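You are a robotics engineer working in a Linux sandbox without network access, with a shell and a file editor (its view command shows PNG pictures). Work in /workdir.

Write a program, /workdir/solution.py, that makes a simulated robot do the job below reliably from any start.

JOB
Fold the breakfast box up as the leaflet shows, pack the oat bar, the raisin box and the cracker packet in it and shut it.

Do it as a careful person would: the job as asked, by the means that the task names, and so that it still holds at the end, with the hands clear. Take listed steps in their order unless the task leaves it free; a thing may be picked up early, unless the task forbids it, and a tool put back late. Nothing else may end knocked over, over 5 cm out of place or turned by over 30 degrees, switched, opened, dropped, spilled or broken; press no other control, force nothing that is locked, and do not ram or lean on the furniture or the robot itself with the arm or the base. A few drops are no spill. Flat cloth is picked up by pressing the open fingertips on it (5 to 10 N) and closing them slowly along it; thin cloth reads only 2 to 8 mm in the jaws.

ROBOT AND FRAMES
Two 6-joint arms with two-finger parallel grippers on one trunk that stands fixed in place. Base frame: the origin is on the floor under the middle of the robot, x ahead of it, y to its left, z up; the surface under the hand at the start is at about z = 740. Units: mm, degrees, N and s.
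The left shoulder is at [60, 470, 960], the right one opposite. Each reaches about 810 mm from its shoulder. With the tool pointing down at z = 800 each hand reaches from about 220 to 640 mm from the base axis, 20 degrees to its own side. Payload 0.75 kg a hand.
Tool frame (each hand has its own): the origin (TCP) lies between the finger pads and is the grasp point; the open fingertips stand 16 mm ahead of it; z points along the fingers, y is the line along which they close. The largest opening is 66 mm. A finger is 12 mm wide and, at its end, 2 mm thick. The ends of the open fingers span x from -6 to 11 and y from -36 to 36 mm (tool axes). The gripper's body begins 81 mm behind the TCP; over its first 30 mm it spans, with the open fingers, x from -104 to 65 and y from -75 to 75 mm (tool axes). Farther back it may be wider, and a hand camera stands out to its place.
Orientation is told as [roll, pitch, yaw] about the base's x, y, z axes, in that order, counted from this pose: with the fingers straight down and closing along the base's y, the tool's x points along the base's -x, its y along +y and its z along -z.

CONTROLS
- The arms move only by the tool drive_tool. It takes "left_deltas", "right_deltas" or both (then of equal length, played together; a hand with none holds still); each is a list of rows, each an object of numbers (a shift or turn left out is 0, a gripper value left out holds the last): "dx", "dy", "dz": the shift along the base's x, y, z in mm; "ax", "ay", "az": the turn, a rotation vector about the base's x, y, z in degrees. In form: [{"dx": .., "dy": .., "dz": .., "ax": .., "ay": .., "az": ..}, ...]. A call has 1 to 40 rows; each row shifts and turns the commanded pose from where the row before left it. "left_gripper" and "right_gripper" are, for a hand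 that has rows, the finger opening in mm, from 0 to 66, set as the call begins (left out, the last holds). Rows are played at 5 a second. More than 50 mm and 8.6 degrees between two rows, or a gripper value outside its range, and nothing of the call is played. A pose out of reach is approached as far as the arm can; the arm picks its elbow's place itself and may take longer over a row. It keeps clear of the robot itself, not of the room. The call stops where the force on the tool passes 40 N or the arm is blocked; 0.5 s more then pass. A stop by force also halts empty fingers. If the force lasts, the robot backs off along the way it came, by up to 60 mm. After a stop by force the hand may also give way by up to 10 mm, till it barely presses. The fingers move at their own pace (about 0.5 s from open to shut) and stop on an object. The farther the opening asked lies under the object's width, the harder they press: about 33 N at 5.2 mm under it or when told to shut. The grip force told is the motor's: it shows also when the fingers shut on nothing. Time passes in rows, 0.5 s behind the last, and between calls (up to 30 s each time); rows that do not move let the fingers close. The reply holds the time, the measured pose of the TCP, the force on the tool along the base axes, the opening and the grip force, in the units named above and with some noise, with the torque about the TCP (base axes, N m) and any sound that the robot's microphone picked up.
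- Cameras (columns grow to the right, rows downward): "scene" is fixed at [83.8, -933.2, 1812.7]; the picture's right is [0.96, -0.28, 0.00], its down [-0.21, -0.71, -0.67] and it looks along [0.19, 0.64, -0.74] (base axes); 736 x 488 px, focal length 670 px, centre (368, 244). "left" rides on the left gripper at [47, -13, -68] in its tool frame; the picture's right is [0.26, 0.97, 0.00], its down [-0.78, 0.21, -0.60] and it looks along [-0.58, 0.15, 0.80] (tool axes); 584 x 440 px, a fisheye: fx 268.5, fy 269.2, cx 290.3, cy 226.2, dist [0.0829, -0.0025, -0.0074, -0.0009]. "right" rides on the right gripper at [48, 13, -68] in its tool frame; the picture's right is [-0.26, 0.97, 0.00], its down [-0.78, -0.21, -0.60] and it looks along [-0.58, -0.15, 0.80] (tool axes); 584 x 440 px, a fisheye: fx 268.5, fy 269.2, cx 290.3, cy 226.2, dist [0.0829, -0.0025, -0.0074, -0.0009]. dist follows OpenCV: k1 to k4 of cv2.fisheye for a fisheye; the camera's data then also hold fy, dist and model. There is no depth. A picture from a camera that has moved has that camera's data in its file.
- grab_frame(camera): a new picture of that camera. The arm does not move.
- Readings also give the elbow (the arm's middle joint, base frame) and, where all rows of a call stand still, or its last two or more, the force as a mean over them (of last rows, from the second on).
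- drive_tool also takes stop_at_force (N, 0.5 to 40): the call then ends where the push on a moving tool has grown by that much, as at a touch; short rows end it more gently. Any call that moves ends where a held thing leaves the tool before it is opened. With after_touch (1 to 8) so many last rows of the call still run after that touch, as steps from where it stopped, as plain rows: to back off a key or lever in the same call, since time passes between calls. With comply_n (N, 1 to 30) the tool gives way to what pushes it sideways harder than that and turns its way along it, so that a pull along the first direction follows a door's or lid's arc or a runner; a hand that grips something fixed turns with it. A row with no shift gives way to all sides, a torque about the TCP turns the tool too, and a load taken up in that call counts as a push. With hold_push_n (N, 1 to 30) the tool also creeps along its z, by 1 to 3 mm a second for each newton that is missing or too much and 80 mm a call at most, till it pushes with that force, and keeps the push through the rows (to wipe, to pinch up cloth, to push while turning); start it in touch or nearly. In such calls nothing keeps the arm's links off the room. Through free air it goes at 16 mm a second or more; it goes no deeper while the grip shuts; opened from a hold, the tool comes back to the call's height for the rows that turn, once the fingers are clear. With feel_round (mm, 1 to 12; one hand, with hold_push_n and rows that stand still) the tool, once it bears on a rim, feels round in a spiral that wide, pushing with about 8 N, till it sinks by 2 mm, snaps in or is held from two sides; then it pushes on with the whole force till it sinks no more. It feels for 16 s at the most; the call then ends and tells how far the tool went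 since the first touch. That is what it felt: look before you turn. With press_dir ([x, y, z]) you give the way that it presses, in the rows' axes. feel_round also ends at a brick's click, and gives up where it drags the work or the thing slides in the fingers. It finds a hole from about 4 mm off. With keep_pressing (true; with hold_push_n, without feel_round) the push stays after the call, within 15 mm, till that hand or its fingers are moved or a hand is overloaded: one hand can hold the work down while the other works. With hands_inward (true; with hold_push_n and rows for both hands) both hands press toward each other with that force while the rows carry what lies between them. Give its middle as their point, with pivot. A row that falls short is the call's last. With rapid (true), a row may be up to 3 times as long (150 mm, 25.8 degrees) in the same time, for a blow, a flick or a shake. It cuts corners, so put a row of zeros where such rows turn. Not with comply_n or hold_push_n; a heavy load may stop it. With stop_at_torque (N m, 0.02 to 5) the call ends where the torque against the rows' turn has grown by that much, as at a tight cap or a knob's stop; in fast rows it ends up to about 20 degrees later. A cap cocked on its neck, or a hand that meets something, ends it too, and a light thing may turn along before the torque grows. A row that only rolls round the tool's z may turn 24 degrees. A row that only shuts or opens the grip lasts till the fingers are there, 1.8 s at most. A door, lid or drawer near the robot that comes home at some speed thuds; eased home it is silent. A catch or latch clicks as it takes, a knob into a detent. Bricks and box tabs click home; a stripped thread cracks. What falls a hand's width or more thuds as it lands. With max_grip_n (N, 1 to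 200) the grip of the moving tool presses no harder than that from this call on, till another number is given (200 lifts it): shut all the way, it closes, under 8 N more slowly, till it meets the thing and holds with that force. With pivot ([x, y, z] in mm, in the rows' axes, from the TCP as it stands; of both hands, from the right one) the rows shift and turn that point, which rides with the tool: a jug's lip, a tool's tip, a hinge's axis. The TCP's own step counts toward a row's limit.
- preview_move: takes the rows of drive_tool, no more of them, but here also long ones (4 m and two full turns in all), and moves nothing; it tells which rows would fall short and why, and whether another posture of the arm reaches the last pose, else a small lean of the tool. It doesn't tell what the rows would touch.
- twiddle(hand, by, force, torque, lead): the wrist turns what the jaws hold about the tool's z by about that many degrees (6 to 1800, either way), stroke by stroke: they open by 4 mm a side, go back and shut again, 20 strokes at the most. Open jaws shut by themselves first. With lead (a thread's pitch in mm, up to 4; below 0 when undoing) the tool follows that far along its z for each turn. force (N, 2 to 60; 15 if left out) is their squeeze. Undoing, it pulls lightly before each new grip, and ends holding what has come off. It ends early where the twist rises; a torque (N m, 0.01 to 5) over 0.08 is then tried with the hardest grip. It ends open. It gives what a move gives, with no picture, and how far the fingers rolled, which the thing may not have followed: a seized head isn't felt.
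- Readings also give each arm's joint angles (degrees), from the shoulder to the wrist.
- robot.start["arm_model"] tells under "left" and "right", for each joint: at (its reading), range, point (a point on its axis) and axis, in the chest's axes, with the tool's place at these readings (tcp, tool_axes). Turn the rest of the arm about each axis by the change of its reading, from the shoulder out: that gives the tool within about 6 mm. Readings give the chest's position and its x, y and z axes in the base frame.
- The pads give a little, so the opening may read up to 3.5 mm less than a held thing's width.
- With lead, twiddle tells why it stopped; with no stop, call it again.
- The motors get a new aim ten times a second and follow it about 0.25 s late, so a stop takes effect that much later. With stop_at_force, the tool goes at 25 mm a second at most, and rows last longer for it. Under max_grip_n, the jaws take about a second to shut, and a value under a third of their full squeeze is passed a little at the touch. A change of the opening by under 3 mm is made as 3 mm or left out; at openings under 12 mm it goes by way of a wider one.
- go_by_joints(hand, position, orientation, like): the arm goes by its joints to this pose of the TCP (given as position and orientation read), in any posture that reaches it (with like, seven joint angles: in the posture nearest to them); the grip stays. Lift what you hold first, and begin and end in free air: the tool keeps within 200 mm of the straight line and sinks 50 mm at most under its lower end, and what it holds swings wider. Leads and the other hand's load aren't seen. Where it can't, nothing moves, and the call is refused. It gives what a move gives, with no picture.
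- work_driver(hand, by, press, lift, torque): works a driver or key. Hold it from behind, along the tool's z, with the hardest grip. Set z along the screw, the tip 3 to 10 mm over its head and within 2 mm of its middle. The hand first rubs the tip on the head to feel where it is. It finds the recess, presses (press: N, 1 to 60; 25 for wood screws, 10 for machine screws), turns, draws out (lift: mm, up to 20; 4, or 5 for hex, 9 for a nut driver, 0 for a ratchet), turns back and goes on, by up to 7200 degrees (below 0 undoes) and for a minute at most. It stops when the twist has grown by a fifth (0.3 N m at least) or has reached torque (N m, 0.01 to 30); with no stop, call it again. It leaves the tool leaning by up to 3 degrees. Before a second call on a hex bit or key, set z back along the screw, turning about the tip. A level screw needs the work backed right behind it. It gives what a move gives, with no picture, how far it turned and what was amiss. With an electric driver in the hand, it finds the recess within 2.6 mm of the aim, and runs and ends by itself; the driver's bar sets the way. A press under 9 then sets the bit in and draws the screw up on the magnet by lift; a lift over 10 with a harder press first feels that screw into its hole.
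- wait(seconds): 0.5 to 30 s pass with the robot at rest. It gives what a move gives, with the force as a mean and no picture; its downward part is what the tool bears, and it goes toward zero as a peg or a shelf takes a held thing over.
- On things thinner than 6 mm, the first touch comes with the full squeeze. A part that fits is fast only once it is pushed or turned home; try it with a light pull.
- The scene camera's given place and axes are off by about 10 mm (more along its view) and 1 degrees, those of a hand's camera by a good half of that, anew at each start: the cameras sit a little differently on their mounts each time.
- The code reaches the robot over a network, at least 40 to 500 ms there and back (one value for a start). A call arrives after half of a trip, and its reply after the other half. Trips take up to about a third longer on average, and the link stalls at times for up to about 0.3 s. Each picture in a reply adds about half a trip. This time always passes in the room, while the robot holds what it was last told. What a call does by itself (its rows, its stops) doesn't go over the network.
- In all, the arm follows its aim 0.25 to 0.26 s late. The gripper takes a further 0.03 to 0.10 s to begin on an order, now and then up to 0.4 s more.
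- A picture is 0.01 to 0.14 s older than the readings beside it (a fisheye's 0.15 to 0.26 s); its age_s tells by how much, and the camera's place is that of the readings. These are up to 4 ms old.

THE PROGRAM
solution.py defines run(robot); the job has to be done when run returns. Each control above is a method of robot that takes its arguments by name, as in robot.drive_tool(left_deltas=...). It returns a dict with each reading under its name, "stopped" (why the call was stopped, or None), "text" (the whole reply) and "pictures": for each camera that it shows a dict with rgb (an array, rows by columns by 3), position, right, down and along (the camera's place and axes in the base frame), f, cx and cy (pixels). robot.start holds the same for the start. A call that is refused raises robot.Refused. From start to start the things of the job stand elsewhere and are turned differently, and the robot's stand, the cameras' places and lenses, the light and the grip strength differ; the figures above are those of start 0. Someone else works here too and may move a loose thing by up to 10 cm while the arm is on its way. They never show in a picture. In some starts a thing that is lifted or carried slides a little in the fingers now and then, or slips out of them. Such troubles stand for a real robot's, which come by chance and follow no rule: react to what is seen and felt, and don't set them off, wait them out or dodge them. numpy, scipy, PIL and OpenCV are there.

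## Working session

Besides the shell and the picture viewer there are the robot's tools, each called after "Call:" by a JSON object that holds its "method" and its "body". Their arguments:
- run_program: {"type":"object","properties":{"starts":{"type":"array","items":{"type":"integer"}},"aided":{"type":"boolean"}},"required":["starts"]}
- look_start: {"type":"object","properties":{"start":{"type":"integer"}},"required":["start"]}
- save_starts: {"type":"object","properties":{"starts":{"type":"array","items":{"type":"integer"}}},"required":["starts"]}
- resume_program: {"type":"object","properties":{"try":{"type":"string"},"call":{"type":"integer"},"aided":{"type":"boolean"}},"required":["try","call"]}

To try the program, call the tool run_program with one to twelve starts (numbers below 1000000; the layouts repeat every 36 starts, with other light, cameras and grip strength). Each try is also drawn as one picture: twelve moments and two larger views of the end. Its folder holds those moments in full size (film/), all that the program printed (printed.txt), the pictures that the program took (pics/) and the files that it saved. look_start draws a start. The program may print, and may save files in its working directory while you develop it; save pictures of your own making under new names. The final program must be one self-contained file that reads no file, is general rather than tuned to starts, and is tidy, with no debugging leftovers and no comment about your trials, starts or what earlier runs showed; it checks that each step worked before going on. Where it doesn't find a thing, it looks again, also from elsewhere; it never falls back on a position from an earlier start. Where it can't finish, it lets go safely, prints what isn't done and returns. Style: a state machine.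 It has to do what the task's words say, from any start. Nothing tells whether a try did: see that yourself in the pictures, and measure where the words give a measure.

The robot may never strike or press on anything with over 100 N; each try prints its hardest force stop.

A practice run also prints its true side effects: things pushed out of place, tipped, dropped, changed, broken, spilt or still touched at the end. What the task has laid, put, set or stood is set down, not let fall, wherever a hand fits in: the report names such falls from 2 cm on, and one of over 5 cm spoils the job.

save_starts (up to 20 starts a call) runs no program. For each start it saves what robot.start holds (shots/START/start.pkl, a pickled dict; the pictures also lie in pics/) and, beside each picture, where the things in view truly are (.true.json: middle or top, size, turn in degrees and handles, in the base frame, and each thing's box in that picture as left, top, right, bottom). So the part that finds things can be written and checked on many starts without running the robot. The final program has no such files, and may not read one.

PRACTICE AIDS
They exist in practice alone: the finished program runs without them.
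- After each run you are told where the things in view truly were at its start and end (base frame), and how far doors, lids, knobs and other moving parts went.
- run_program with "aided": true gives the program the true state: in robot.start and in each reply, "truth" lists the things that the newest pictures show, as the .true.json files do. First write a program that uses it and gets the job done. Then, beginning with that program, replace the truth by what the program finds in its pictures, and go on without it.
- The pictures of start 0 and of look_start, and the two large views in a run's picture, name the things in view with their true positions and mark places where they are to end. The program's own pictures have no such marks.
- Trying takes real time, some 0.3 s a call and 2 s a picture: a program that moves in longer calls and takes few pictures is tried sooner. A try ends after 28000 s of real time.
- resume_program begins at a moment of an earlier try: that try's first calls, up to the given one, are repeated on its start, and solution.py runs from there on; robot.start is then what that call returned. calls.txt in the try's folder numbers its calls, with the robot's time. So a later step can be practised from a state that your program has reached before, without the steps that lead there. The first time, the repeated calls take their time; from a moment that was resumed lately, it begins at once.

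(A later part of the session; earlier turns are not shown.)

```bash
cd /workdir; cat dev/parts/6_job.py
```

```text
# ---------------------------------------------------------------- the job

# Places of the box (x, y, yaw) at which the hands reach its parts.
SIDE_PLACE = {"near": (400, -55, 0), "far": (376, -52, 0)}
FRONT_PLACE = (382, -45, 0)
LID_PLACE = (386, 150, 0)
PLACE_TOLERANCE = (10, 14, 4)
WORK_AREAS = [rectangle((395, -200, 0), 340, 670), rectangle((388, 50, 0), 276, 500)]
WALL = 48.3
LID_FLAP = 39.6
LOCKED_FRONT = {"front": 89.5, "top": 80.5, "inner": 99.0}

# Views (x, y, height, heading, lean, aside) from which the box and the packets are sought.
BOX_VIEWS = [{"left": (350, 230, 230, -90, 15), "right": (330, -190, 260, 0, 0)},
             {"left": (300, 90, 190, -45, 15), "right": (380, -350, 180, 90, 12)},
             {"left": (420, 110, 170, -120, 20), "right": (300, -270, 170, 40, 15)},
             {"left": (330, 60, 210, 0, 0, -22), "right": (400, -330, 220, -20, -10, 10)}]
PACKET_VIEWS = [(330, 230, 270, 0, -5), (430, 330, 240, -90, -5), (400, 150, 230, -20, 10), (330, 330, 220, 0, -15),
                (420, 60, 200, -90, 15, -15)]
# Views of the blank at its first place that make the estimate of the arms sharp.
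GAUGING_VIEWS = [{"left": (370, 120, 110, 0, 10, -15), "right": (380, -330, 130, 90, 30)},
                 {"left": (420, 150, 120, -90, 35), "right": (340, -240, 120, 0, 15, 10)},
                 {"left": (390, 110, 130, 90, -25), "right": (420, -260, 150, 90, -5, -15)},
                 {"left": (350, 130, 120, -30, -15), "right": (390, -230, 130, -90, -25)},
                 {"left": (400, 140, 140, -90, 5, 20), "right": (350, -260, 110, 60, 10, 20)}]

STEPS = {"find_box": "finding the box", "make_room": "moving the packets aside", "lay_out": "laying the blank out",
         "side_walls": "the side walls", "ears": "the ears", "front_wall": "the front wall",
         "move_tray": "moving the tray", "back_wall": "the back wall", "wings": "the lid's wings",
         "tuck": "the lid's flap", "pack": "packing", "shut": "shutting the lid"}


class Job(Rig):
    """The state machine. Each state returns the name of the next one."""

    def __init__(self, robot):
        super().__init__(robot)
        self.state, self.attempts = "find_box", Counter()
        self.doubts, self.packets = {}, {}
        self.fresh = self.alarmed = False

    def run(self):
        try:
            while self.state != "done":
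                self.step()
            print("The box is folded, packed and shut.")
        except GiveUp as reason:
            self.let_go()
            left = list(STEPS.values())[list(STEPS).index(self.state):]
            print(f"Gave up ({reason}). Not done: {', '.join(left)}.")

    def step(self):
        try:
            self.state = getattr(self, self.state)()
        except (Setback, self.robot.Refused) as reason:
            self.attempt("setbacks at " + STEPS[self.state], 8)
            print(f"Setback at {STEPS[self.state]}: {reason}")
            self.let_go()

    def attempt(self, name, limit):
        """Count a try; returns how many went before it."""
        self.attempts[name] += 1
        if self.attempts[name] > limit:
            raise GiveUp(f"{name}: {limit} tries")
        return self.attempts[name] - 1

    def let_go(self):
        """Open the fingers a little, and draw the hands back and up."""
        self.goal = {hand: self.at(hand) for hand in HANDS}
        self.fresh = False
        for hand in HANDS:
            back = self.goal[hand] @ pose(position=-40 * Z)
            clear = raised(back, max(0, TABLE + self.headroom() - apply(back, TIP)[2]))
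            try:
                self.jaws(hand, min(OPEN, self.arms[hand].width + 14))
                self.go({hand: [back, clear]}, push={hand: NO_PUSH}, step=20)
            except (Setback, self.robot.Refused):
                self.goal[hand] = self.at(hand)

    # -------------------------------------------------------------- looking

    def angle(self, crease):
        return self.world.angles()[crease]

    def headroom(self):
        """A height at which the fingertips pass over the box."""
        return max(110, box_outline(self.world.angles())[:, 2].max() + 45)

    def expect(self, doubts):
        """Note that the hands are about to change these creases: (expected, least, most) for each."""
        self.doubts.update(doubts)
        self.fresh = False

    def lookouts(self, turn):
        """Poses from which the hands see the whole box; each turn gives other ones."""
        rear = {"wings": -340, "tuck": -430}.get(self.state, -190)
        height, aside = max(200, self.headroom()), (0, -50, 40)[turn % 3]
        box = self.world.box()
        return {"left": box @ slanted((aside, 190, height), -20, X),
                "right": box @ slanted((aside, rear, height), 20, -X)}

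    def survey(self):
        """Measure the box's place and the creases in doubt, unless nothing has been touched since the last time."""
        for turn in range(4):
            if self.fresh:
                return
            self.travel(self.lookouts(turn), self.headroom(), grip=dict.fromkeys(HANDS, OPEN))
            pictures = [self.picture(hand) for hand in HANDS]
            self.world.loosen(10, 3)
            for name in self.world.loose_creases():
                self.world.set_crease(name, self.angle(name), 1.0 if name in SEEN_AGAINST_CARD else 3.0)
            if turn:
                self.world.loosen(60, 15)
                self.world.x[World.BOX] = self.world.search(pictures, self.world.place(), (100, 100, 20))
            if self.world.observe(pictures, self.doubts):
                self.doubts, self.fresh = {}, True
        if not self.fresh:
            raise Setback("the box is not made out")

    def glance(self, hand):
        """Make sure, from close by, that the box is still where it was, unless that has just been measured anew."""
        if self.alarmed:
            self.alarmed = False
            return
        pictures = [self.picture(hand)]
        place, before = self.world.sketch(pictures, {}), self.world.place()
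        coverage, outline = self.world.coverage(pictures), box_outline(self.world.angles())
        if np.abs((place - before) / (1, 1, 0.25)).max() > 12 and \
                coverage(place, outline) - coverage(before, outline) > 600:
            self.alarmed = True
            raise Setback("the box has been moved")

    def seek_packet(self, name):
        """Find a packet, first where it was last seen, and measure its place from close by."""
        def look(view):
            self.travel({"left": view}, self.headroom(), grip={"left": OPEN})
            return name in self.note_packets(self.picture("left"))

        if name in self.packets and look(self.view_of(self.packets.pop(name))):
            return
        for view in PACKET_VIEWS:
            if look(facing(*view)):
                rough = self.packets.pop(name)
                if not look(self.view_of(rough)):
                    self.packets[name] = rough
                return
        raise Setback(f"the {name} is not found")

    def view_of(self, place):
        """A pose from which the left camera looks down on a place."""
        away = np.subtract(place[:2], shoulder("left")[:2])
        reach = np.linalg.norm(away)
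        spot = shoulder("left")[:2] + unit(away) * min(reach, 540)
        return facing(max(spot[0], 290), spot[1], max(130, self.headroom()), bearing(away),
                      np.interp(reach, (450, 680), (-8, 15)))

    def note_packets(self, picture):
        """Note the place of each packet that is new in the picture or has clearly moved; returns their names."""
        seen = []
        for name, packet in PACKETS.items():
            place, fit = find_packet(picture, self.world.camera(picture), packet)
            if name in self.packets:
                news = fit > 0.88 and np.linalg.norm(place[:2] - self.packets[name][:2]) > 20
            else:
                news = fit > 0.65 and place[1] > -150
            if news:
                self.packets[name] = place
                seen.append(name)
        return seen

    def footprint(self, name, margin, place=None):
        packet = PACKETS[name]
        return rectangle(self.packets[name] if place is None else place,
                         packet.length + 2 * margin, packet.width + 2 * margin)

    def box_footprint(self, place=None):
        box = self.world.box() if place is None else on_table(*place)
        return apply(box, box_outline(self.world.angles()))[:, :2]

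    # -------------------------------------------------------------- the states

    def find_box(self):
        self.attempt("finding the box", 3)
        sightings = Counter()
        for views in BOX_VIEWS:
            self.travel({hand: facing(*view) for hand, view in views.items()}, 150, grip=dict.fromkeys(HANDS, OPEN))
            for hand in reversed(HANDS):
                pictures = [self.picture(hand)]
                if not sightings:
                    self.world.x[World.BOX] = self.world.search(pictures, np.array([390, -125, 0]), (100, 160, 28))
                if self.world.observe(pictures):
                    sightings[hand] += 1
        return "make_room" if min(sightings[hand] for hand in HANDS) >= 2 else "find_box"

    def make_room(self):
        return "make_room" if self.shift_a_packet() else "lay_out"

    def lay_out(self):
        self.survey_blank()
        if not self.lies_at(SIDE_PLACE["near"]):
            self.attempt("laying the blank out", 6)
            self.drag_blank(SIDE_PLACE["near"])
            return "lay_out"
        for views in GAUGING_VIEWS:
            self.travel({hand: facing(*view) for hand, view in views.items()}, 110)
            for hand in HANDS:
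                self.world.observe([self.picture(hand)])
        self.fresh = False
        return "side_walls"

    def side_walls(self):
        self.survey()
        for end in ENDS:
            if self.angle(end + " side") < 80:
                self.attempt(end + " side wall", 10)
                if not self.lies_at(SIDE_PLACE[end]):
                    self.move_box(SIDE_PLACE[end])
                else:
                    self.fold_side(end)
                return "side_walls"
        return "ears"

    def ears(self):
        self.survey()
        for hand, pair in (("right", "back"), ("left", "front")):
            for end in ENDS:
                if self.angle(f"{end} {pair} ear") < 72:
                    self.attempt(f"{end} {pair} ear", 6)
                    if not self.lies_at(FRONT_PLACE):
                        self.move_box(FRONT_PLACE)
                    else:
                        self.fold_ear(hand, end, f"{end} {pair} ear")
                    return "ears"
        return "front_wall"

    def front_wall(self):
        self.survey()
        front, top, inner = (self.angle(name) for name in ("front", "top", "inner"))
        if front > 80:
            for name, angle in LOCKED_FRONT.items():
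                self.world.set_crease(name, angle, 0.05)
            return "move_tray"
        self.attempt("front wall", 14)
        if not self.lies_at(FRONT_PLACE):
            self.move_box(FRONT_PLACE)
        elif front < 10 and 2 * front + top + inner < 5:
            self.expect({"inner": (9, 0, 30)})
            self.nip("left", "inner", 0, 45.3, inside=11, lean=12)
        elif top + inner < 35:
            self.break_wall_top()
        else:
            self.lock_front()
        return "front_wall"

    def move_tray(self):
        self.survey()
        if self.lies_at(LID_PLACE):
            return "back_wall"
        self.attempt("moving the tray", 8)
        if not self.shift_a_packet():
            self.move_box(LID_PLACE)
        return "move_tray"

    def back_wall(self):
        self.survey()
        if self.attempts["raised back wall"] and self.angle("back") > 14:
            return "wings"
        self.attempt("back wall", 8)
        if not self.lies_at(LID_PLACE):
            self.move_box(LID_PLACE)
        elif self.angle("back") + self.angle("lid") < 7:
            self.break_back_wall()
        else:
            self.raise_back_wall()
            self.attempts["raised back wall"] += 1
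        return "back_wall"

    def wings(self):
        self.survey()
        for end in ENDS:
            if self.angle(end + " wing") < 82:
                self.attempt(end + " wing", 9)
                if not self.lies_at(LID_PLACE, slack=1.2):
                    self.move_box(LID_PLACE)
                elif self.angle(end + " wing") < 6.5:
                    self.start_wing(end)
                else:
                    self.fold_wing(end)
                return "wings"
        return "tuck"

    def tuck(self):
        self.survey()
        if self.angle("tuck") > 48:
            return "pack"
        self.attempt("the lid's flap", 6)
        if not self.lies_at(LID_PLACE):
            self.move_box(LID_PLACE)
        else:
            self.fold_tuck()
        return "tuck"

    def pack(self):
        self.survey()
        for name in PACKETS:
            if not self.is_packed(name):
                self.attempt("packing the " + name, 6)
                self.seek_packet(name)
                if not self.is_packed(name):
                    self.move_packet(name, raised(on_table(*self.berth(name)), CARD))
                self.fresh = False
                return "pack"
        return "shut"

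    def shut(self):
        self.survey()
        if self.angle("back") > 78 and self.angle("back") + self.angle("lid") > 174:
            return "done"
        self.attempt("shutting the lid", 6)
        if not self.lies_at(LID_PLACE, slack=1.5) and self.angle("back") + self.angle("lid") < 60:
            self.move_box(LID_PLACE)
        else:
            self.shut_lid()
        return "shut"

    # -------------------------------------------------------------- moving the box

    def lies_at(self, place, slack=1.0):
        return (np.abs(self.world.place() - place) < slack * np.array(PLACE_TOLERANCE)).all()

    def survey_blank(self):
        """Measure the flat blank's place, wherever on the table it lies."""
        self.travel({hand: facing(*view) for hand, view in BOX_VIEWS[1].items()}, 110)
        pictures = [self.picture(hand) for hand in HANDS]
        self.world.loosen(10, 3)
        if not self.world.observe(pictures):
            self.world.loosen(60, 15)
            self.world.x[World.BOX] = self.world.search(pictures, self.world.place(), (100, 100, 20))
            if not self.world.observe(pictures):
                raise Setback("the box is not made out")

    def pressing_pose(self, hand, points, width):
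        """A function of a point and a height: the fingertips press there, leaning as far as reach needs."""
        def tool(point, height, lean):
            away = bearing(np.mean(points, 0) - shoulder(hand)[:2])
            return seated(facing(*point, 0, away if lean else 0, lean), width, height)

        for lean in (0, 15, 25, 33, 41, 48):
            if self.margin(hand, [tool(point, height, lean) for point in points for height in (0, 110)]) > 8:
< truncated lines 350-610 >
...ngle):
            return edge[:3, :3] @ ((-sin(angle), 0, cos(angle)) if angle > 90 else -X)

        start = self.angle(name)
        self.travel({"right": finger(length + 10, length + 15)}, 70, grip={"right": 60})
        self.glide({"right": finger(length + 8, 12)}, step=15)
        self.go({"right": finger(length + 5, 1)}, step=6)
        self.swing("right", tool, normal, [start] + [a for a in (35, 65, 95, 120, 140, 158) if start < a < top - 5] + [top])
        back = [tool(angle) for angle in np.linspace(top, 90, 5)] + [finger(10, length - 8), finger(25, length + 25)]
        self.go({"right": back}, push={"right": NO_PUSH}, step=20)

    def fold_side(self, end):
        name, s = end + " side", ENDS[end]
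        station = {"near": -40, "far": -78}[end]
        if self.angle(name) < 5:
            self.expect({name: (12, 0, 36)})
            return self.nip("right", name, station, WALL)
        self.expect({name: (87, 0, 105), end + " front ear": (-38, -60, 30), end + " back ear": (-38, -60, 30)})
        self.hold_down("left", {"near": (40, -10), "far": (-40, -45)}[end], 30, 40, X)
        self.sweep(name, station, WALL, 172, 13)
        self.let_up("left")

    def fold_ear(self, hand, end, name):
        """Turn an ear in with a finger and pinch it toward its side wall, so that it springs back square."""
        box, s, holder = self.world.box(), -SIDE[hand], OTHER[hand]

        def tool(out, along, opening, height=22):
            return box @ slanted((ENDS[end] * (out + opening / 2), s * along, height), -22 * s, -X * s)

        def arc(angle, opening, height=22):
            out = 96.5 - 36 * sin(angle) + 12 * max(0, cos(angle)) + 6 * (angle < -60)
            return tool(out, 98.2 + 36 * cos(angle) + 6 * sin(max(angle, 0)), opening, height)

        self.expect({name: (87, -45, 120)})
        self.take_side_wall(14, holder, end)
        self.go({holder: self.goal[holder]}, push={holder: -10 * Z})
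        self.travel({hand: arc(-65, 0, 75)}, 75, grip={hand: 0})
        self.glide({hand: arc(-65, 0)}, step=25)
        self.go({hand: [arc(angle, 0) for angle in np.linspace(-50, 0, 4)] + [arc(40, 54)]}, step=15)
        self.jaws(hand, 54)
        self.go({hand: [arc(angle, 54) for angle in np.linspace(55, 135, 7)]}, step=15)
        self.go({hand: tool(84, 60, 14)}, grip={hand: 14}, rest=3, step=15)
        self.go({hand: [tool(36, 60, OPEN)] * 3 + [tool(36, 70, OPEN, 75)]}, grip={hand: OPEN}, step=15)
        self.leave_side_wall(holder, end)

    def at_front(self, along, height, lean, finger=0.0):
        """The left hand's pose on the box's middle line, closing across the front wall and leaning toward the back."""
        return self.world.box() @ slanted((0, along, height), -lean, Y, finger)

    def in_box(self, along, up):
        """A force that lies in the box's middle plane."""
        return self.world.box()[:3, :3] @ (0, along, up)

    def break_wall_top(self):
        """Raise the front wall, pinch it at its upper crease and bend the wall's top over."""
        def wedge(along, height, lean=40):
            return self.at_front(along, height, lean, 20)

        def pinch(angle, lean):
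            return self.at_front(101.6 + 48.1 * cos(angle) - sin(lean), 1.5 + 48.1 * sin(angle) - cos(lean), lean)

        self.expect({"front": (29, 0, 60), "top": (42, 0, 81)})
        self.hold_down("right", (0, -45), 20, 50, X)
        self.travel({"left": wedge(212, 40)}, self.headroom(), grip={"left": 40})
        self.glide({"left": wedge(210, 12)}, step=15)
        self.go({"left": wedge(204, 1.5)}, step=6)
        self.go({"left": [wedge(196, 2), wedge(186, 6), wedge(170, 12), wedge(153, 19)]},
                push={"left": self.in_box(-4, 1)}, step=8)
        self.go({"left": [wedge(101.6 + 50 * cos(angle), 1.5 + 50 * sin(angle), lean)
                          for angle, lean in ((30, 38), (45, 32), (60, 22), (78, 10))]},
                push={"left": self.in_box(-3, 0)}, step=10)
        self.go({"left": pinch(80, 10)}, grip={"left": 12}, push={"left": NO_PUSH}, rest=2)
        self.jaws("left", 0)
        self.go({"left": [pinch(70, 8), pinch(55, 2)]}, push={"left": self.in_box(2, -5)}, step=10)
        self.go({"left": [pinch(40, -8), pinch(25, -17), pinch(10, -25)]}, step=10)
        self.go({"left": [pinch(25, -15), pinch(38, -15)]}, push={"left": NO_PUSH}, step=10)
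        self.go({"left": pinch(38, -15)}, grip={"left": 39}, rest=2)
        self.go({"left": [self.at_front(128, 85, -15), self.at_front(128, 110, 0)]})
        self.let_up("right")

    def lock_front(self):
        """Roll the inner wall over the ears, pinch the double wall and press its tabs into their slots."""
        def rear_finger(along, height, lean, opening=39):
            return self.at_front(along, height, lean, -opening / 2)

        self.expect({"front": (90, 21, 99), "top": (82, 22, 100), "inner": (98, 2, 110)})
        self.hold_down("right", (0, -45), 22, 50, X)
        self.travel({"left": rear_finger(160, 105, 15)}, self.headroom(), grip={"left": 39})
        self.glide({"left": rear_finger(160, 60, 38)})
        self.go({"left": [rear_finger(along, height, 38) for along, height in ((140, 64), (118, 68), (95, 67), (75, 61))]},
                push={"left": self.in_box(-3, -2)}, step=12)
        self.go({"left": [rear_finger(66, 47, 22), rear_finger(66, 30, 5)]}, push={"left": -6 * Z}, step=6)
        self.go({"left": [rear_finger(70, 18, -7.5), rear_finger(74, 9, -15)]}, push={"left": self.in_box(1, -4)}, step=6)
        self.go({"left": self.goal["left"] @ pose(position=9.5 * Y)}, grip={"left": 0}, push={"left": NO_PUSH},
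                rest=4, step=10)
        self.go({"left": rear_finger(93, 14, 0, 9)}, push={"left": -8 * Z}, rest=1)
        self.go({"left": rear_finger(93, 13, -14, 13)}, push={"left": -12 * Z}, rest=2)
        self.go({"left": self.at_front(98, 15, 0)}, grip={"left": 30}, push={"left": NO_PUSH}, rest=2)
        self.go({"left": [self.at_front(98, 22, 0), self.at_front(98, 90, 0)]}, grip={"left": 60})
        self.let_up("right")

    def rod(self, point, lean=45):
        """The right hand's pose with its shut fingers on a point, coming from behind the box."""
        return self.world.box() @ slanted(point, lean, -X)

    def on_lid(self, back, lid, out, off=4.0, lean=52):
        """The right hand's pose on the lid's outer face, so far out from its crease."""
        panel = panel_poses({"back": back, "lid": lid})[NAMES.index("lid")]
        return self.rod(apply(panel, (0, -149.7 - out, CARD / 2 - off)), lean)

    def break_back_wall(self):
        """Hold the back wall down and tilt the tray up from it; the lid then stands off the table."""
        def tilted(angle):
            return self.side_grip(self.world.box() @ turn_about((0, -101.6, CARD / 2), X, angle))

        self.expect({"back": (14, 0, 39), "lid": (0, -21, 21)})
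        self.take_side_wall()
        self.travel({"right": self.rod((0, -122, 40), 40)}, 110, grip={"right": 0})
        self.glide({"right": self.rod((0, -122, 17), 40)}, step=15)
        self.go({"right": self.rod((0, -122, 6), 40)}, push={"right": -14 * Z}, step=6)
        self.go({"left": [tilted(angle) for angle in np.r_[np.linspace(4, 55, 15), np.linspace(55, 20, 6)]]})
        self.go({"right": self.rod((0, -160, 90), 40)}, push={"right": NO_PUSH})
        self.go({"left": [tilted(angle) for angle in np.linspace(15, 0, 4)]})
        self.leave_side_wall()

    def raise_back_wall(self):
        def tool(angle, out=218):
            return self.on_lid(angle, 0, out, lean=np.interp(angle, (40, 90), (50, 40)))

        start = self.angle("back") + self.angle("lid")
        self.expect({"back": (23, 0, 60), "lid": (0, -21, 21)})
        self.hold_down("left", (0, 0), 20, 40, -X)
        self.travel({"right": tool(max(start - 6, 2), 262)}, self.headroom(), grip={"right": 0})
        self.glide({"right": tool(max(start - 5, 2), 222)}, step=15)
        self.go({"right": [tool(angle) for angle in np.linspace(start, 90, 16)]})
        self.go({"right": [tool(angle) for angle in np.linspace(90, 30, 10)] + [tool(20), tool(16, 272)]})
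        self.let_up("left")

    def pin_pose(self, spot, angle, off=0.0):
        """The left hand's pose on the lid, which it has brought down to this angle."""
        out, lean = -101.6 - spot[1], np.interp(spot[1], (-258, -228), (42, 30))
        return self.holding_pose("left", (spot[0], -101.6 - out * cos(angle)), CARD + out * sin(angle) + off, lean, 40, X)

    def lower_lid(self, spot, angle):
        start = self.angle("back") + self.angle("lid")
        self.travel({"left": self.pin_pose(spot, start, 30), "right": self.rod((0, -430, 180), 20)}, self.headroom(),
                    grip={"left": 40})
        self.glide({"left": [self.pin_pose(spot, a) for a in np.linspace(start, angle, 4)]}, step=20)

    def release_lid(self, spot):
        rise = [self.pin_pose(spot, angle) for angle in (8, 16, 24)] + [self.pin_pose(spot, 24, 70)]
        self.go({"left": rise}, push={"left": NO_PUSH}, step=20)

    def pin_lid(self, spot, force=15):
        self.go({"left": self.pin_pose(spot, 0)}, push={"left": -force * Z}, step=6)

    def start_wing(self, end):
        """Bring the fingertips under a wing before the lid is quite down; they bend the wing up as the lid sinks."""
        def tool(behind, height):
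            foot = pose(rot(Z, -15 * ENDS[end]), (118 * ENDS[end], -314, 0))
            return self.world.box() @ foot @ slanted((0, -behind, height), 50, -X)

        spot = (52 * ENDS[end], -258)
        self.expect({"back": (self.angle("back"), 0, 45), "lid": (0, -21, 21), end + " wing": (12, 0, 45)})
        self.lower_lid(spot, 12)
        self.travel({"right": tool(90, 25)}, 110, grip={"right": 0})
        self.glide({"right": [tool(45, 9), tool(0, 7)]}, step=12)
        self.pin_lid(spot, 10)
        self.press("left", 23)
        self.go({"right": tool(0, 11)}, push={"right": 5 * Z})
        self.go({"right": [tool(30, 9), tool(130, 60)]}, push={"right": NO_PUSH}, step=20)
        self.release_lid(spot)

    def fold_wing(self, end):
        name, spot = end + " wing", (-45 * ENDS[end], -228)
        self.expect({"back": (self.angle("back"), 0, 45), "lid": (0, -21, 21), name: (92, 0, 120)})
        self.lower_lid(spot, 4)
        self.pin_lid(spot)
        self.travel({"right": self.rod((0, -400, 130), 12)}, 110, grip={"right": OPEN})
        for crease in ("back", "lid"):
            self.world.set_crease(crease, 0, 0.05)
        self.world.loosen(4, 1.5)
        if not self.world.observe([self.picture("right")], panels=("lid", "tuck", "near wing", "far wing")):
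            raise Setback("the lid is not made out")
        self.sweep(name, -262, LID_FLAP, 172, 15)
        self.travel({"right": self.rod((0, -430, 130), 12)}, 110)
        self.release_lid(spot)

    def fold_tuck(self):
        """Bring the fingertips under the lid's flap before the lid is quite down, and push the flap up."""
        def tool(angle):
            return self.rod((0, -343.2 - 29 * cos(angle) - 4 * sin(angle), max(1.5 + 29 * sin(angle) - 3 * cos(angle), 5)))

        spot = (0, -215)
        self.expect({"back": (self.angle("back"), 0, 45), "lid": (0, -21, 21), "tuck": (62, 0, 99)})
        self.lower_lid(spot, 10)
        self.travel({"right": self.rod((0, -425, 25))}, 100, grip={"right": 0})
        self.glide({"right": [self.rod((0, -400, 8)), self.rod((0, -372, 7))]}, step=12)
        self.pin_lid(spot)
        self.swing("right", tool, lambda angle: self.in_box(sin(angle), cos(angle)), (20, 60, 95, 120))
        self.go({"right": [tool(angle) for angle in (100, 80, 60)] + [self.rod((0, -450, 60))]},
                push={"right": NO_PUSH}, step=20)
        self.release_lid(spot)

    def claw(self, lid, flap, out=29):
        """The left hand's pose with one fingertip on the lid and one on its flap, which points the given way."""
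        crease = np.array([-102 + 193.5 * sin(lid), 49.6 + 193.5 * cos(lid)])
        offset = out * np.array([sin(flap), cos(flap)]) + 1.5 * np.array([-cos(flap), sin(flap)])
        depth = 1.5 - offset @ (-cos(lid), sin(lid))
        return self.at_front(*crease + offset, np.degrees(np.arcsin(depth / 50)) - (90 - lid), 25)

    def shut_lid(self):
        """The right hand brings the lid over; the left one bends the flap in behind the front wall and presses."""
        back, lid = self.angle("back"), self.angle("lid")
        self.expect({"back": (88, 10, 97), "lid": (92, -10, 98), "tuck": (86, 50, 110)})
        stop = self.at_front(107, 30, 40)
        self.travel({"left": self.at_front(130, 55, 40)}, self.headroom(), grip={"left": 0})
        self.glance("left")
        self.glide({"left": stop}, step=15)
        if back + lid < 60:
            self.travel({"right": self.on_lid(back - 8, lid, 250)}, self.headroom(), grip={"right": 0})
            self.glide({"right": self.on_lid(back - 5, lid, 178)}, step=15)
            self.go({"right": [self.on_lid(angle, 0, 178) for angle in np.linspace(back + lid, 80, 10)]})
            self.go({"right": self.on_lid(82, 0, 100)}, step=25)
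            back, lid = 90, 0
        else:
            self.travel({"right": self.on_lid(back, lid, 100, 40)}, self.headroom(), grip={"right": 0})
        for shares in ((0, 0.17, 0.33), (0.5, 0.66), (0.8, 0.92, 1)):
            stages = [(back + (90 - back) * min(1, 2 * share), lid + (73 - lid) * share) for share in shares]
            self.go({"right": [self.on_lid(*stage, 100, lean=54) for stage in stages]},
                    push={"right": self.in_box(3 * cos(stages[-1][1]), -3 * sin(stages[-1][1]))}, step=12)
        self.glide({"left": [self.at_front(140, 45, 30), self.at_front(150, 135, 10)]})
        self.glide({"left": [raised(self.claw(75, 112), height) for height in (35, 15)]}, grip={"left": 50})
        self.go({"left": self.claw(75, 112)}, step=8)
        self.glide({"right": [self.on_lid(90, 73, 90, 22, 54), self.rod((0, -130, 70), 50), self.rod((0, -125, 32))]},
                   push={"right": NO_PUSH}, step=25)
        self.go({"right": self.rod((0, -106, 32))}, push={"right": self.in_box(3, 0)}, step=8)
        self.go({"left": [self.claw(75, flap) for flap in (130, 150, 165, 178)]}, push={"left": self.in_box(-5, 0)}, step=8)
        self.go({"left": self.claw(80, 178, 26)}, push={"left": self.in_box(-4, -3)}, step=8)
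        self.go({"left": [self.at_front(55, 76, 5, -25), self.at_front(68, 70, 0, -25)]}, push={"left": -2 * Z}, step=8)
        self.go({"left": self.at_front(68, 50, 0, -25)}, push={"left": -12 * Z}, step=6)
        self.go({"left": self.at_front(68, 110, 0, -25), "right": self.rod((0, -140, 50))},
                push=dict.fromkeys(HANDS, NO_PUSH), step=15)
        for crease in ("back", "lid"):
            self.world.set_crease(crease, 70, 3.0)


def run(robot):
    Job(robot).run()
```

```bash
cd /workdir; sed -n 345,615p dev/parts/6_job.py
```

```text
            away = bearing(np.mean(points, 0) - shoulder(hand)[:2])
            return seated(facing(*point, 0, away if lean else 0, lean), width, height)

        for lean in (0, 15, 25, 33, 41, 48):
            if self.margin(hand, [tool(point, height, lean) for point in points for height in (0, 110)]) > 8:
                return lambda point, height: tool(point, height, lean)
        raise Setback(f"the {hand} hand cannot reach its goal")

    def drag_blank(self, target):
        start = self.world.place()
        across = np.clip(400 - apply(self.world.box(), (0, -165, 0))[0], -70, 70)
        spots = {"left": (0, 170, 0), "right": (across, -165, 0)}
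        poses = {hand: self.pressing_pose(hand, [apply(on_table(*place), spot)[:2] for place in (start, target)], 10)
                 for hand, spot in spots.items()}

        def tool_at(place, height):
            return {hand: poses[hand](apply(on_table(*place), spots[hand])[:2], CARD + height) for hand in HANDS}

        self.expect({})
        self.travel(tool_at(start, 40), 110, grip=dict.fromkeys(HANDS, 10))
        self.glance("left")
        self.drag(tool_at, start, target, 8)
        self.world.x[World.BOX] = target

    def side_grip(self, box, height=25, hand="left", end="near"):
        """A hand's pose astride a side wall."""
        return box @ slanted((96.5 * ENDS[end], -30 * SIDE[hand], height), 35 * SIDE[hand], X * SIDE[hand])

    def take_side_wall(self, height=25, hand="left", end="near"):
        self.travel({hand: self.side_grip(self.world.box(), 75, hand, end)}, self.headroom(), grip={hand: 34})
        self.glance(hand)
        self.glide({hand: self.side_grip(self.world.box(), height, hand, end)}, step=20)
        self.jaws(hand, 0)

    def leave_side_wall(self, hand="left", end="near"):
        self.go({hand: self.goal[hand]}, push={hand: NO_PUSH})
        self.jaws(hand, 34)
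        self.go({hand: self.side_grip(self.world.box(), 90, hand, end)})

    def move_box(self, target):
        """Slide the box by its near side wall if that stands, and else under the fingertips."""
        if self.angle("near side") < 70:
            return self.drag_blank(target)
        self.expect({})
        self.take_side_wall()
        self.go({"left": self.side_grip(on_table(*target))}, step=15, turn=3, rest=1)
        self.world.x[World.BOX] = target
        self.leave_side_wall()

    # -------------------------------------------------------------- moving the packets

    def in_the_way(self, name, place=None):
        areas = WORK_AREAS + [np.vstack([self.box_footprint(), self.box_footprint(SIDE_PLACE["near"])])]
        return any(overlap(self.footprint(name, 0, place), area) for area in areas)

    def crowded(self, name, outline):
        """Whether an outline on the table meets another packet or a wall of the box."""
        walls = [panel[:, :2] for crease, panel in zip(NAMES, np.split(box_outline(self.world.angles()), OUTLINE_STARTS))
                 if crease in ("near side", "far side", "front", "inner") or crease.endswith("back ear")]
        walls = [apply(self.world.box(), [(*corner, 0) + shift for corner in wall for shift in 2 * np.array([X, Y, -X, -Y])])[:, :2]
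                 for wall in walls if self.angle("front") > 60]
        others = [self.footprint(other, 0) for other in self.packets if other != name]
        return any(overlap(outline, thing) for thing in walls + others)

    def berth(self, name):
        x, y, yaw = PACKETS[name].berth
        return np.r_[apply(self.world.box(), (x, y, 0))[:2], yaw + self.world.place()[2]]

    def is_packed(self, name):
        """Whether the packet lies in the tray and leaves room for those that come after it."""
        if name not in self.packets:
            return False
        corners = np.column_stack([self.footprint(name, 0), np.full(4, TABLE)])
        later = list(PACKETS)[list(PACKETS).index(name) + 1:]
        return np.abs(apply(inverse(self.world.box()), corners)[:, :2]).max() < 83 and \
            not any(overlap(corners[:, :2], self.footprint(other, 7, self.berth(other))) for other in later)

    def shift_a_packet(self):
        """Move one packet out of the room that the box needs; False if none is left in it."""
        if not self.packets or self.state == "move_tray":
            for name in PACKETS:
                self.seek_packet(name)
        blocking = [name for name in PACKETS if name not in self.packets or self.in_the_way(name)]
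        if not blocking:
            return False
        name = min(blocking, key=lambda n: np.linalg.norm(self.packets.get(n, shoulder("left"))[:2] - shoulder("left")[:2]))
        self.attempt("moving the " + name, 8)
        self.seek_packet(name)
        if self.in_the_way(name):
            self.move_packet(name, on_table(*self.free_spot(name)))
        return True

    def free_spot(self, name):
        """A place on the table, out of the way, where the packet is easy to grasp again."""
        spots = [(x, y, yaw) for x in range(600, 340, -10) for y in range(350, 180, -10) for yaw in (0, 90)]
        for margin in (24, 14):
            for spot in sorted(spots, key=lambda spot: spot[0] - 2 * spot[1]):
                outline = self.footprint(name, 0, spot)
                if outline[:, 0].min() > 315 and outline[:, 1].max() < 372 and not self.in_the_way(name, spot) \
                        and np.linalg.norm(spot[:2] - shoulder("left")[:2]) < 570 \
                        and not self.crowded(name, self.footprint(name, margin, spot)):
                    return spot
        raise GiveUp(f"no free place for the {name}")

    def plan_grasp(self, name, destination):
        """The left hand's poses for taking the packet and for setting it down, and its opening; None if there are none."""
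        openings = [opening for opening in PACKETS[name].width + np.array([22, 12])
                    if not self.crowded(name, rectangle(self.packets[name], 20, min(opening, OPEN) + 12))]
        if not openings:
            return None
        plans = []
        for lean in (0, 10, -10, 20, -20):
            for closing in (Y, -Y):
                grasp = frame((0, 0, 0), (sin(lean), 0, -cos(lean)), closing) @ pose(position=10 * Z)
                grasp = raised(seated(raised(grasp, TABLE), 0, 4), -TABLE)
                for turn in (0, 180):
                    take, leave = on_table(*self.packets[name]) @ grasp, destination @ pose(rot(Z, turn)) @ grasp
                    margin = self.margin("left", [take, raised(take, 110), leave, raised(leave, 110)])
                    if margin > 5:
                        swing = abs(self.joints("left", take) - self.joints("left", leave))[5]
                        plans.append((abs(lean) / 4 + swing / 60 - min(margin, 15), take, leave))
        refused = []
        for _, take, leave in sorted(plans, key=lambda plan: plan[0]):
            if not any(np.allclose(take, other) for other in refused):
                nearer = pose(position=(-10, 0, -6)) @ take
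                if self.clear_of_robot("left", self.route("left", raised(take, 50), 110)[::4] + [nearer]):
                    return take, leave, openings[0]
                refused.append(take)
        return None

    def nudge_packet(self, name):
        """Draw a packet that cannot be grasped where it lies toward the middle of the left hand's reach."""
        start = self.packets[name]
        ends = [start + (far * cos(way), far * sin(way), 0) for far in (25, 45, 70, 100, 130) for way in range(0, 360, 15)]

        def cost(end):
            swept = np.vstack([self.footprint(name, -3, start), self.footprint(name, 3, end)])
            blocked = 2 * self.crowded(name, swept) + self.crowded(name, rectangle(end, 20, PACKETS[name].width + 36)) \
                + (overlap(self.footprint(name, 0, end), self.box_footprint()) and self.state != "pack")
            too_far = max(0, np.linalg.norm(end[:2] - shoulder("left")[:2]) - 550)
            return 500 * blocked + 3 * too_far + 3 * max(0, 295 - end[0]) + 3 * max(0, end[1] - max(340, start[1])) \
                + np.linalg.norm(end - start)

        end = min(ends, key=cost)
        tool = self.pressing_pose("left", [start[:2], end[:2]], 14)

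        def tool_at(place, height):
            return {"left": tool(place[:2], PACKETS[name].height + height)}

        self.travel(tool_at(start, 30), self.headroom(), grip={"left": 14})
        self.drag(tool_at, start, end, 7)
        self.packets[name] = end

    def hover(self, name, destination):
        """Bring the open hand over a packet and look at it again; returns the plan for moving it, if there is one."""
        for _ in range(3):
            start, plan = self.packets[name], self.plan_grasp(name, destination)
            if plan is None:
                return None
            take, leave, opening = plan
            self.travel({"left": raised(take, 60)}, self.headroom(), grip={"left": opening})
            del self.packets[name]
            if name not in self.note_packets(self.picture("left")):
                break
            shift = np.r_[self.packets[name][:2] - start[:2], wrap(self.packets[name][2] - start[2], 180)]
            if np.linalg.norm(shift[:2]) < 15 and abs(shift[2]) < 12:
                return on_table(*start + shift) @ inverse(on_table(*start)) @ take, leave
        raise Setback(f"the {name} has been moved")

    def move_packet(self, name, destination):
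        packet, plan = PACKETS[name], self.hover(name, destination)
        if plan is None:
            return self.nudge_packet(name)
        take, leave = plan
        self.glide({"left": raised(take, 26)}, step=20)
        self.go({"left": take}, step=7, rest=1)
        self.jaws("left", 0, force=10)
        if abs(self.arms["left"].width - packet.width + 1) > 5:
            raise Setback(f"the {name} is not in the fingers")
        try:
            self.set_down(packet, leave)
        except Setback:
            self.goal["left"] = self.at("left")
            self.set_down(packet, take)
            raise
        self.packets[name] = np.r_[destination[:2, 3], bearing(destination[:2, 0])]
        self.seek_packet(name)

    def set_down(self, packet, tool):
        """Carry the packet in the left hand to this pose and let go of it there."""
        self.travel({"left": raised(tool, 14)}, 70 if self.state == "pack" else 32)
        if self.arms["left"].width > packet.width - 8:
            self.go({"left": tool}, step=6, rest=1)
        self.jaws("left", packet.width + 10)
        self.go({"left": raised(tool, 70)}, step=25)

    # -------------------------------------------------------------- folding

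    def holding_pose(self, hand, spot, height, lean, width, closing):
        return seated(self.world.box() @ slanted((*spot, 0), SIDE[hand] * lean, closing), width, height)

    def hold_down(self, hand, spot, lean, width, closing):
        """Press the box's floor on the table with both fingertips."""
        def tool(height):
            return {hand: self.holding_pose(hand, spot, height, lean, width, closing)}

        self.travel(tool(70), self.headroom(), grip={hand: width})
        self.glance(hand)
        self.glide(tool(12), step=20)
        self.go(tool(CARD), push={hand: -13 * Z}, step=6)

    def let_up(self, hand):
        self.go({hand: raised(self.goal[hand], 80)}, push={hand: NO_PUSH}, step=25)

    def flap_frame(self, hand, name, station, lean):
        """The frame on a flap's crease, the hand's closing sense in it and its lean along the crease."""
        edge = self.world.box() @ crease_frame(name, station)
        sense = -np.sign(edge[0, 0]) if hand == "right" else 1.0
        aside = Y * np.tan(np.radians(lean)) * np.sign(edge[:3, 1] @ (edge[:3, 3] - shoulder(hand)))
        return edge, sense, aside

    def nip(self, hand, name, station, length, inside=8, roll=36, lean=0):
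        """Start a flat flap: one fingertip stands behind its crease, the other takes its edge up as the hand rolls."""
        edge, sense, aside = self.flap_frame(hand, name, station, lean)
        width = min(OPEN, length + inside + 7)
        level = -np.degrees(2.6 / width)

        def tool(height, angle, opening):
            return edge @ frame((-inside, 0, height + 5 * sin(lean)), aside + (sin(angle), 0, -cos(angle)),
                                sense * np.array([cos(angle), 0, sin(angle)]), -sense * opening / 2)

        self.travel({hand: tool(28, level, width)}, self.headroom(), grip={hand: width})
        self.glance(hand)
        self.glide({hand: tool(10, level, width)}, step=8)
        self.go({hand: tool(CARD, level, width)}, push={hand: -8 * Z}, step=5)
        self.go({hand: [tool(CARD, level, width - 2), tool(CARD, level, width - 5)]},
                push={hand: -15 * Z}, grip={hand: width - 4})
        self.press(hand, 20)
        self.jaws(hand, length - 8, force=18)
        width = self.arms[hand].width
        self.go({hand: tool(CARD, roll, width - 2)}, turn=7.5)
        self.go({hand: [tool(12, roll, width), tool(45, roll - 10, width)]},
                grip={hand: self.arms[hand].width + 3}, push={hand: NO_PUSH}, step=25)

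    def swing(self, hand, tool, normal, stages):
        """Push a flap round its crease in stages, each time as hard as it takes."""
        force = 7.0
        for low, high in zip(stages, stages[1:]):
            self.go({hand: [tool(angle) for angle in np.linspace(low, high, int((high - low) / 10) + 2)[1:]]},
                    push={hand: force * normal(high)}, step=10)
            self.insist(hand)
            force = np.clip(self.arms[hand].push @ normal(high), 4, 16)

    def sweep(self, name, station, length, top, lean):
        """Fold a started flap far over with the outer finger of the right hand, so that it springs back upright."""
        edge, sense, aside = self.flap_frame("right", name, station, lean)

        def finger(out, height):
            return edge @ frame((out, 0, height + 1), aside + (-sin(5), 0, -cos(5)), sense * X, sense * 30)

        def tool(angle):
            if angle <= 90:
                return finger((length - 2) * cos(angle) + 1.5 * sin(angle), max(1, (length - 6) * sin(angle) - 6))
            return finger((length - 9) * cos(angle) + 1.5 * sin(angle), 1.5 + (length - 9) * sin(angle) - 1.5 * cos(angle))

        def normal(angle):
            return edge[:3, :3] @ ((-sin(angle), 0, cos(angle)) if angle > 90 else -X)

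        start = self.angle(name)
        self.travel({"right": finger(length + 10, length + 15)}, 70, grip={"right": 60})
        self.glide({"right": finger(length + 8, 12)}, step=15)
```

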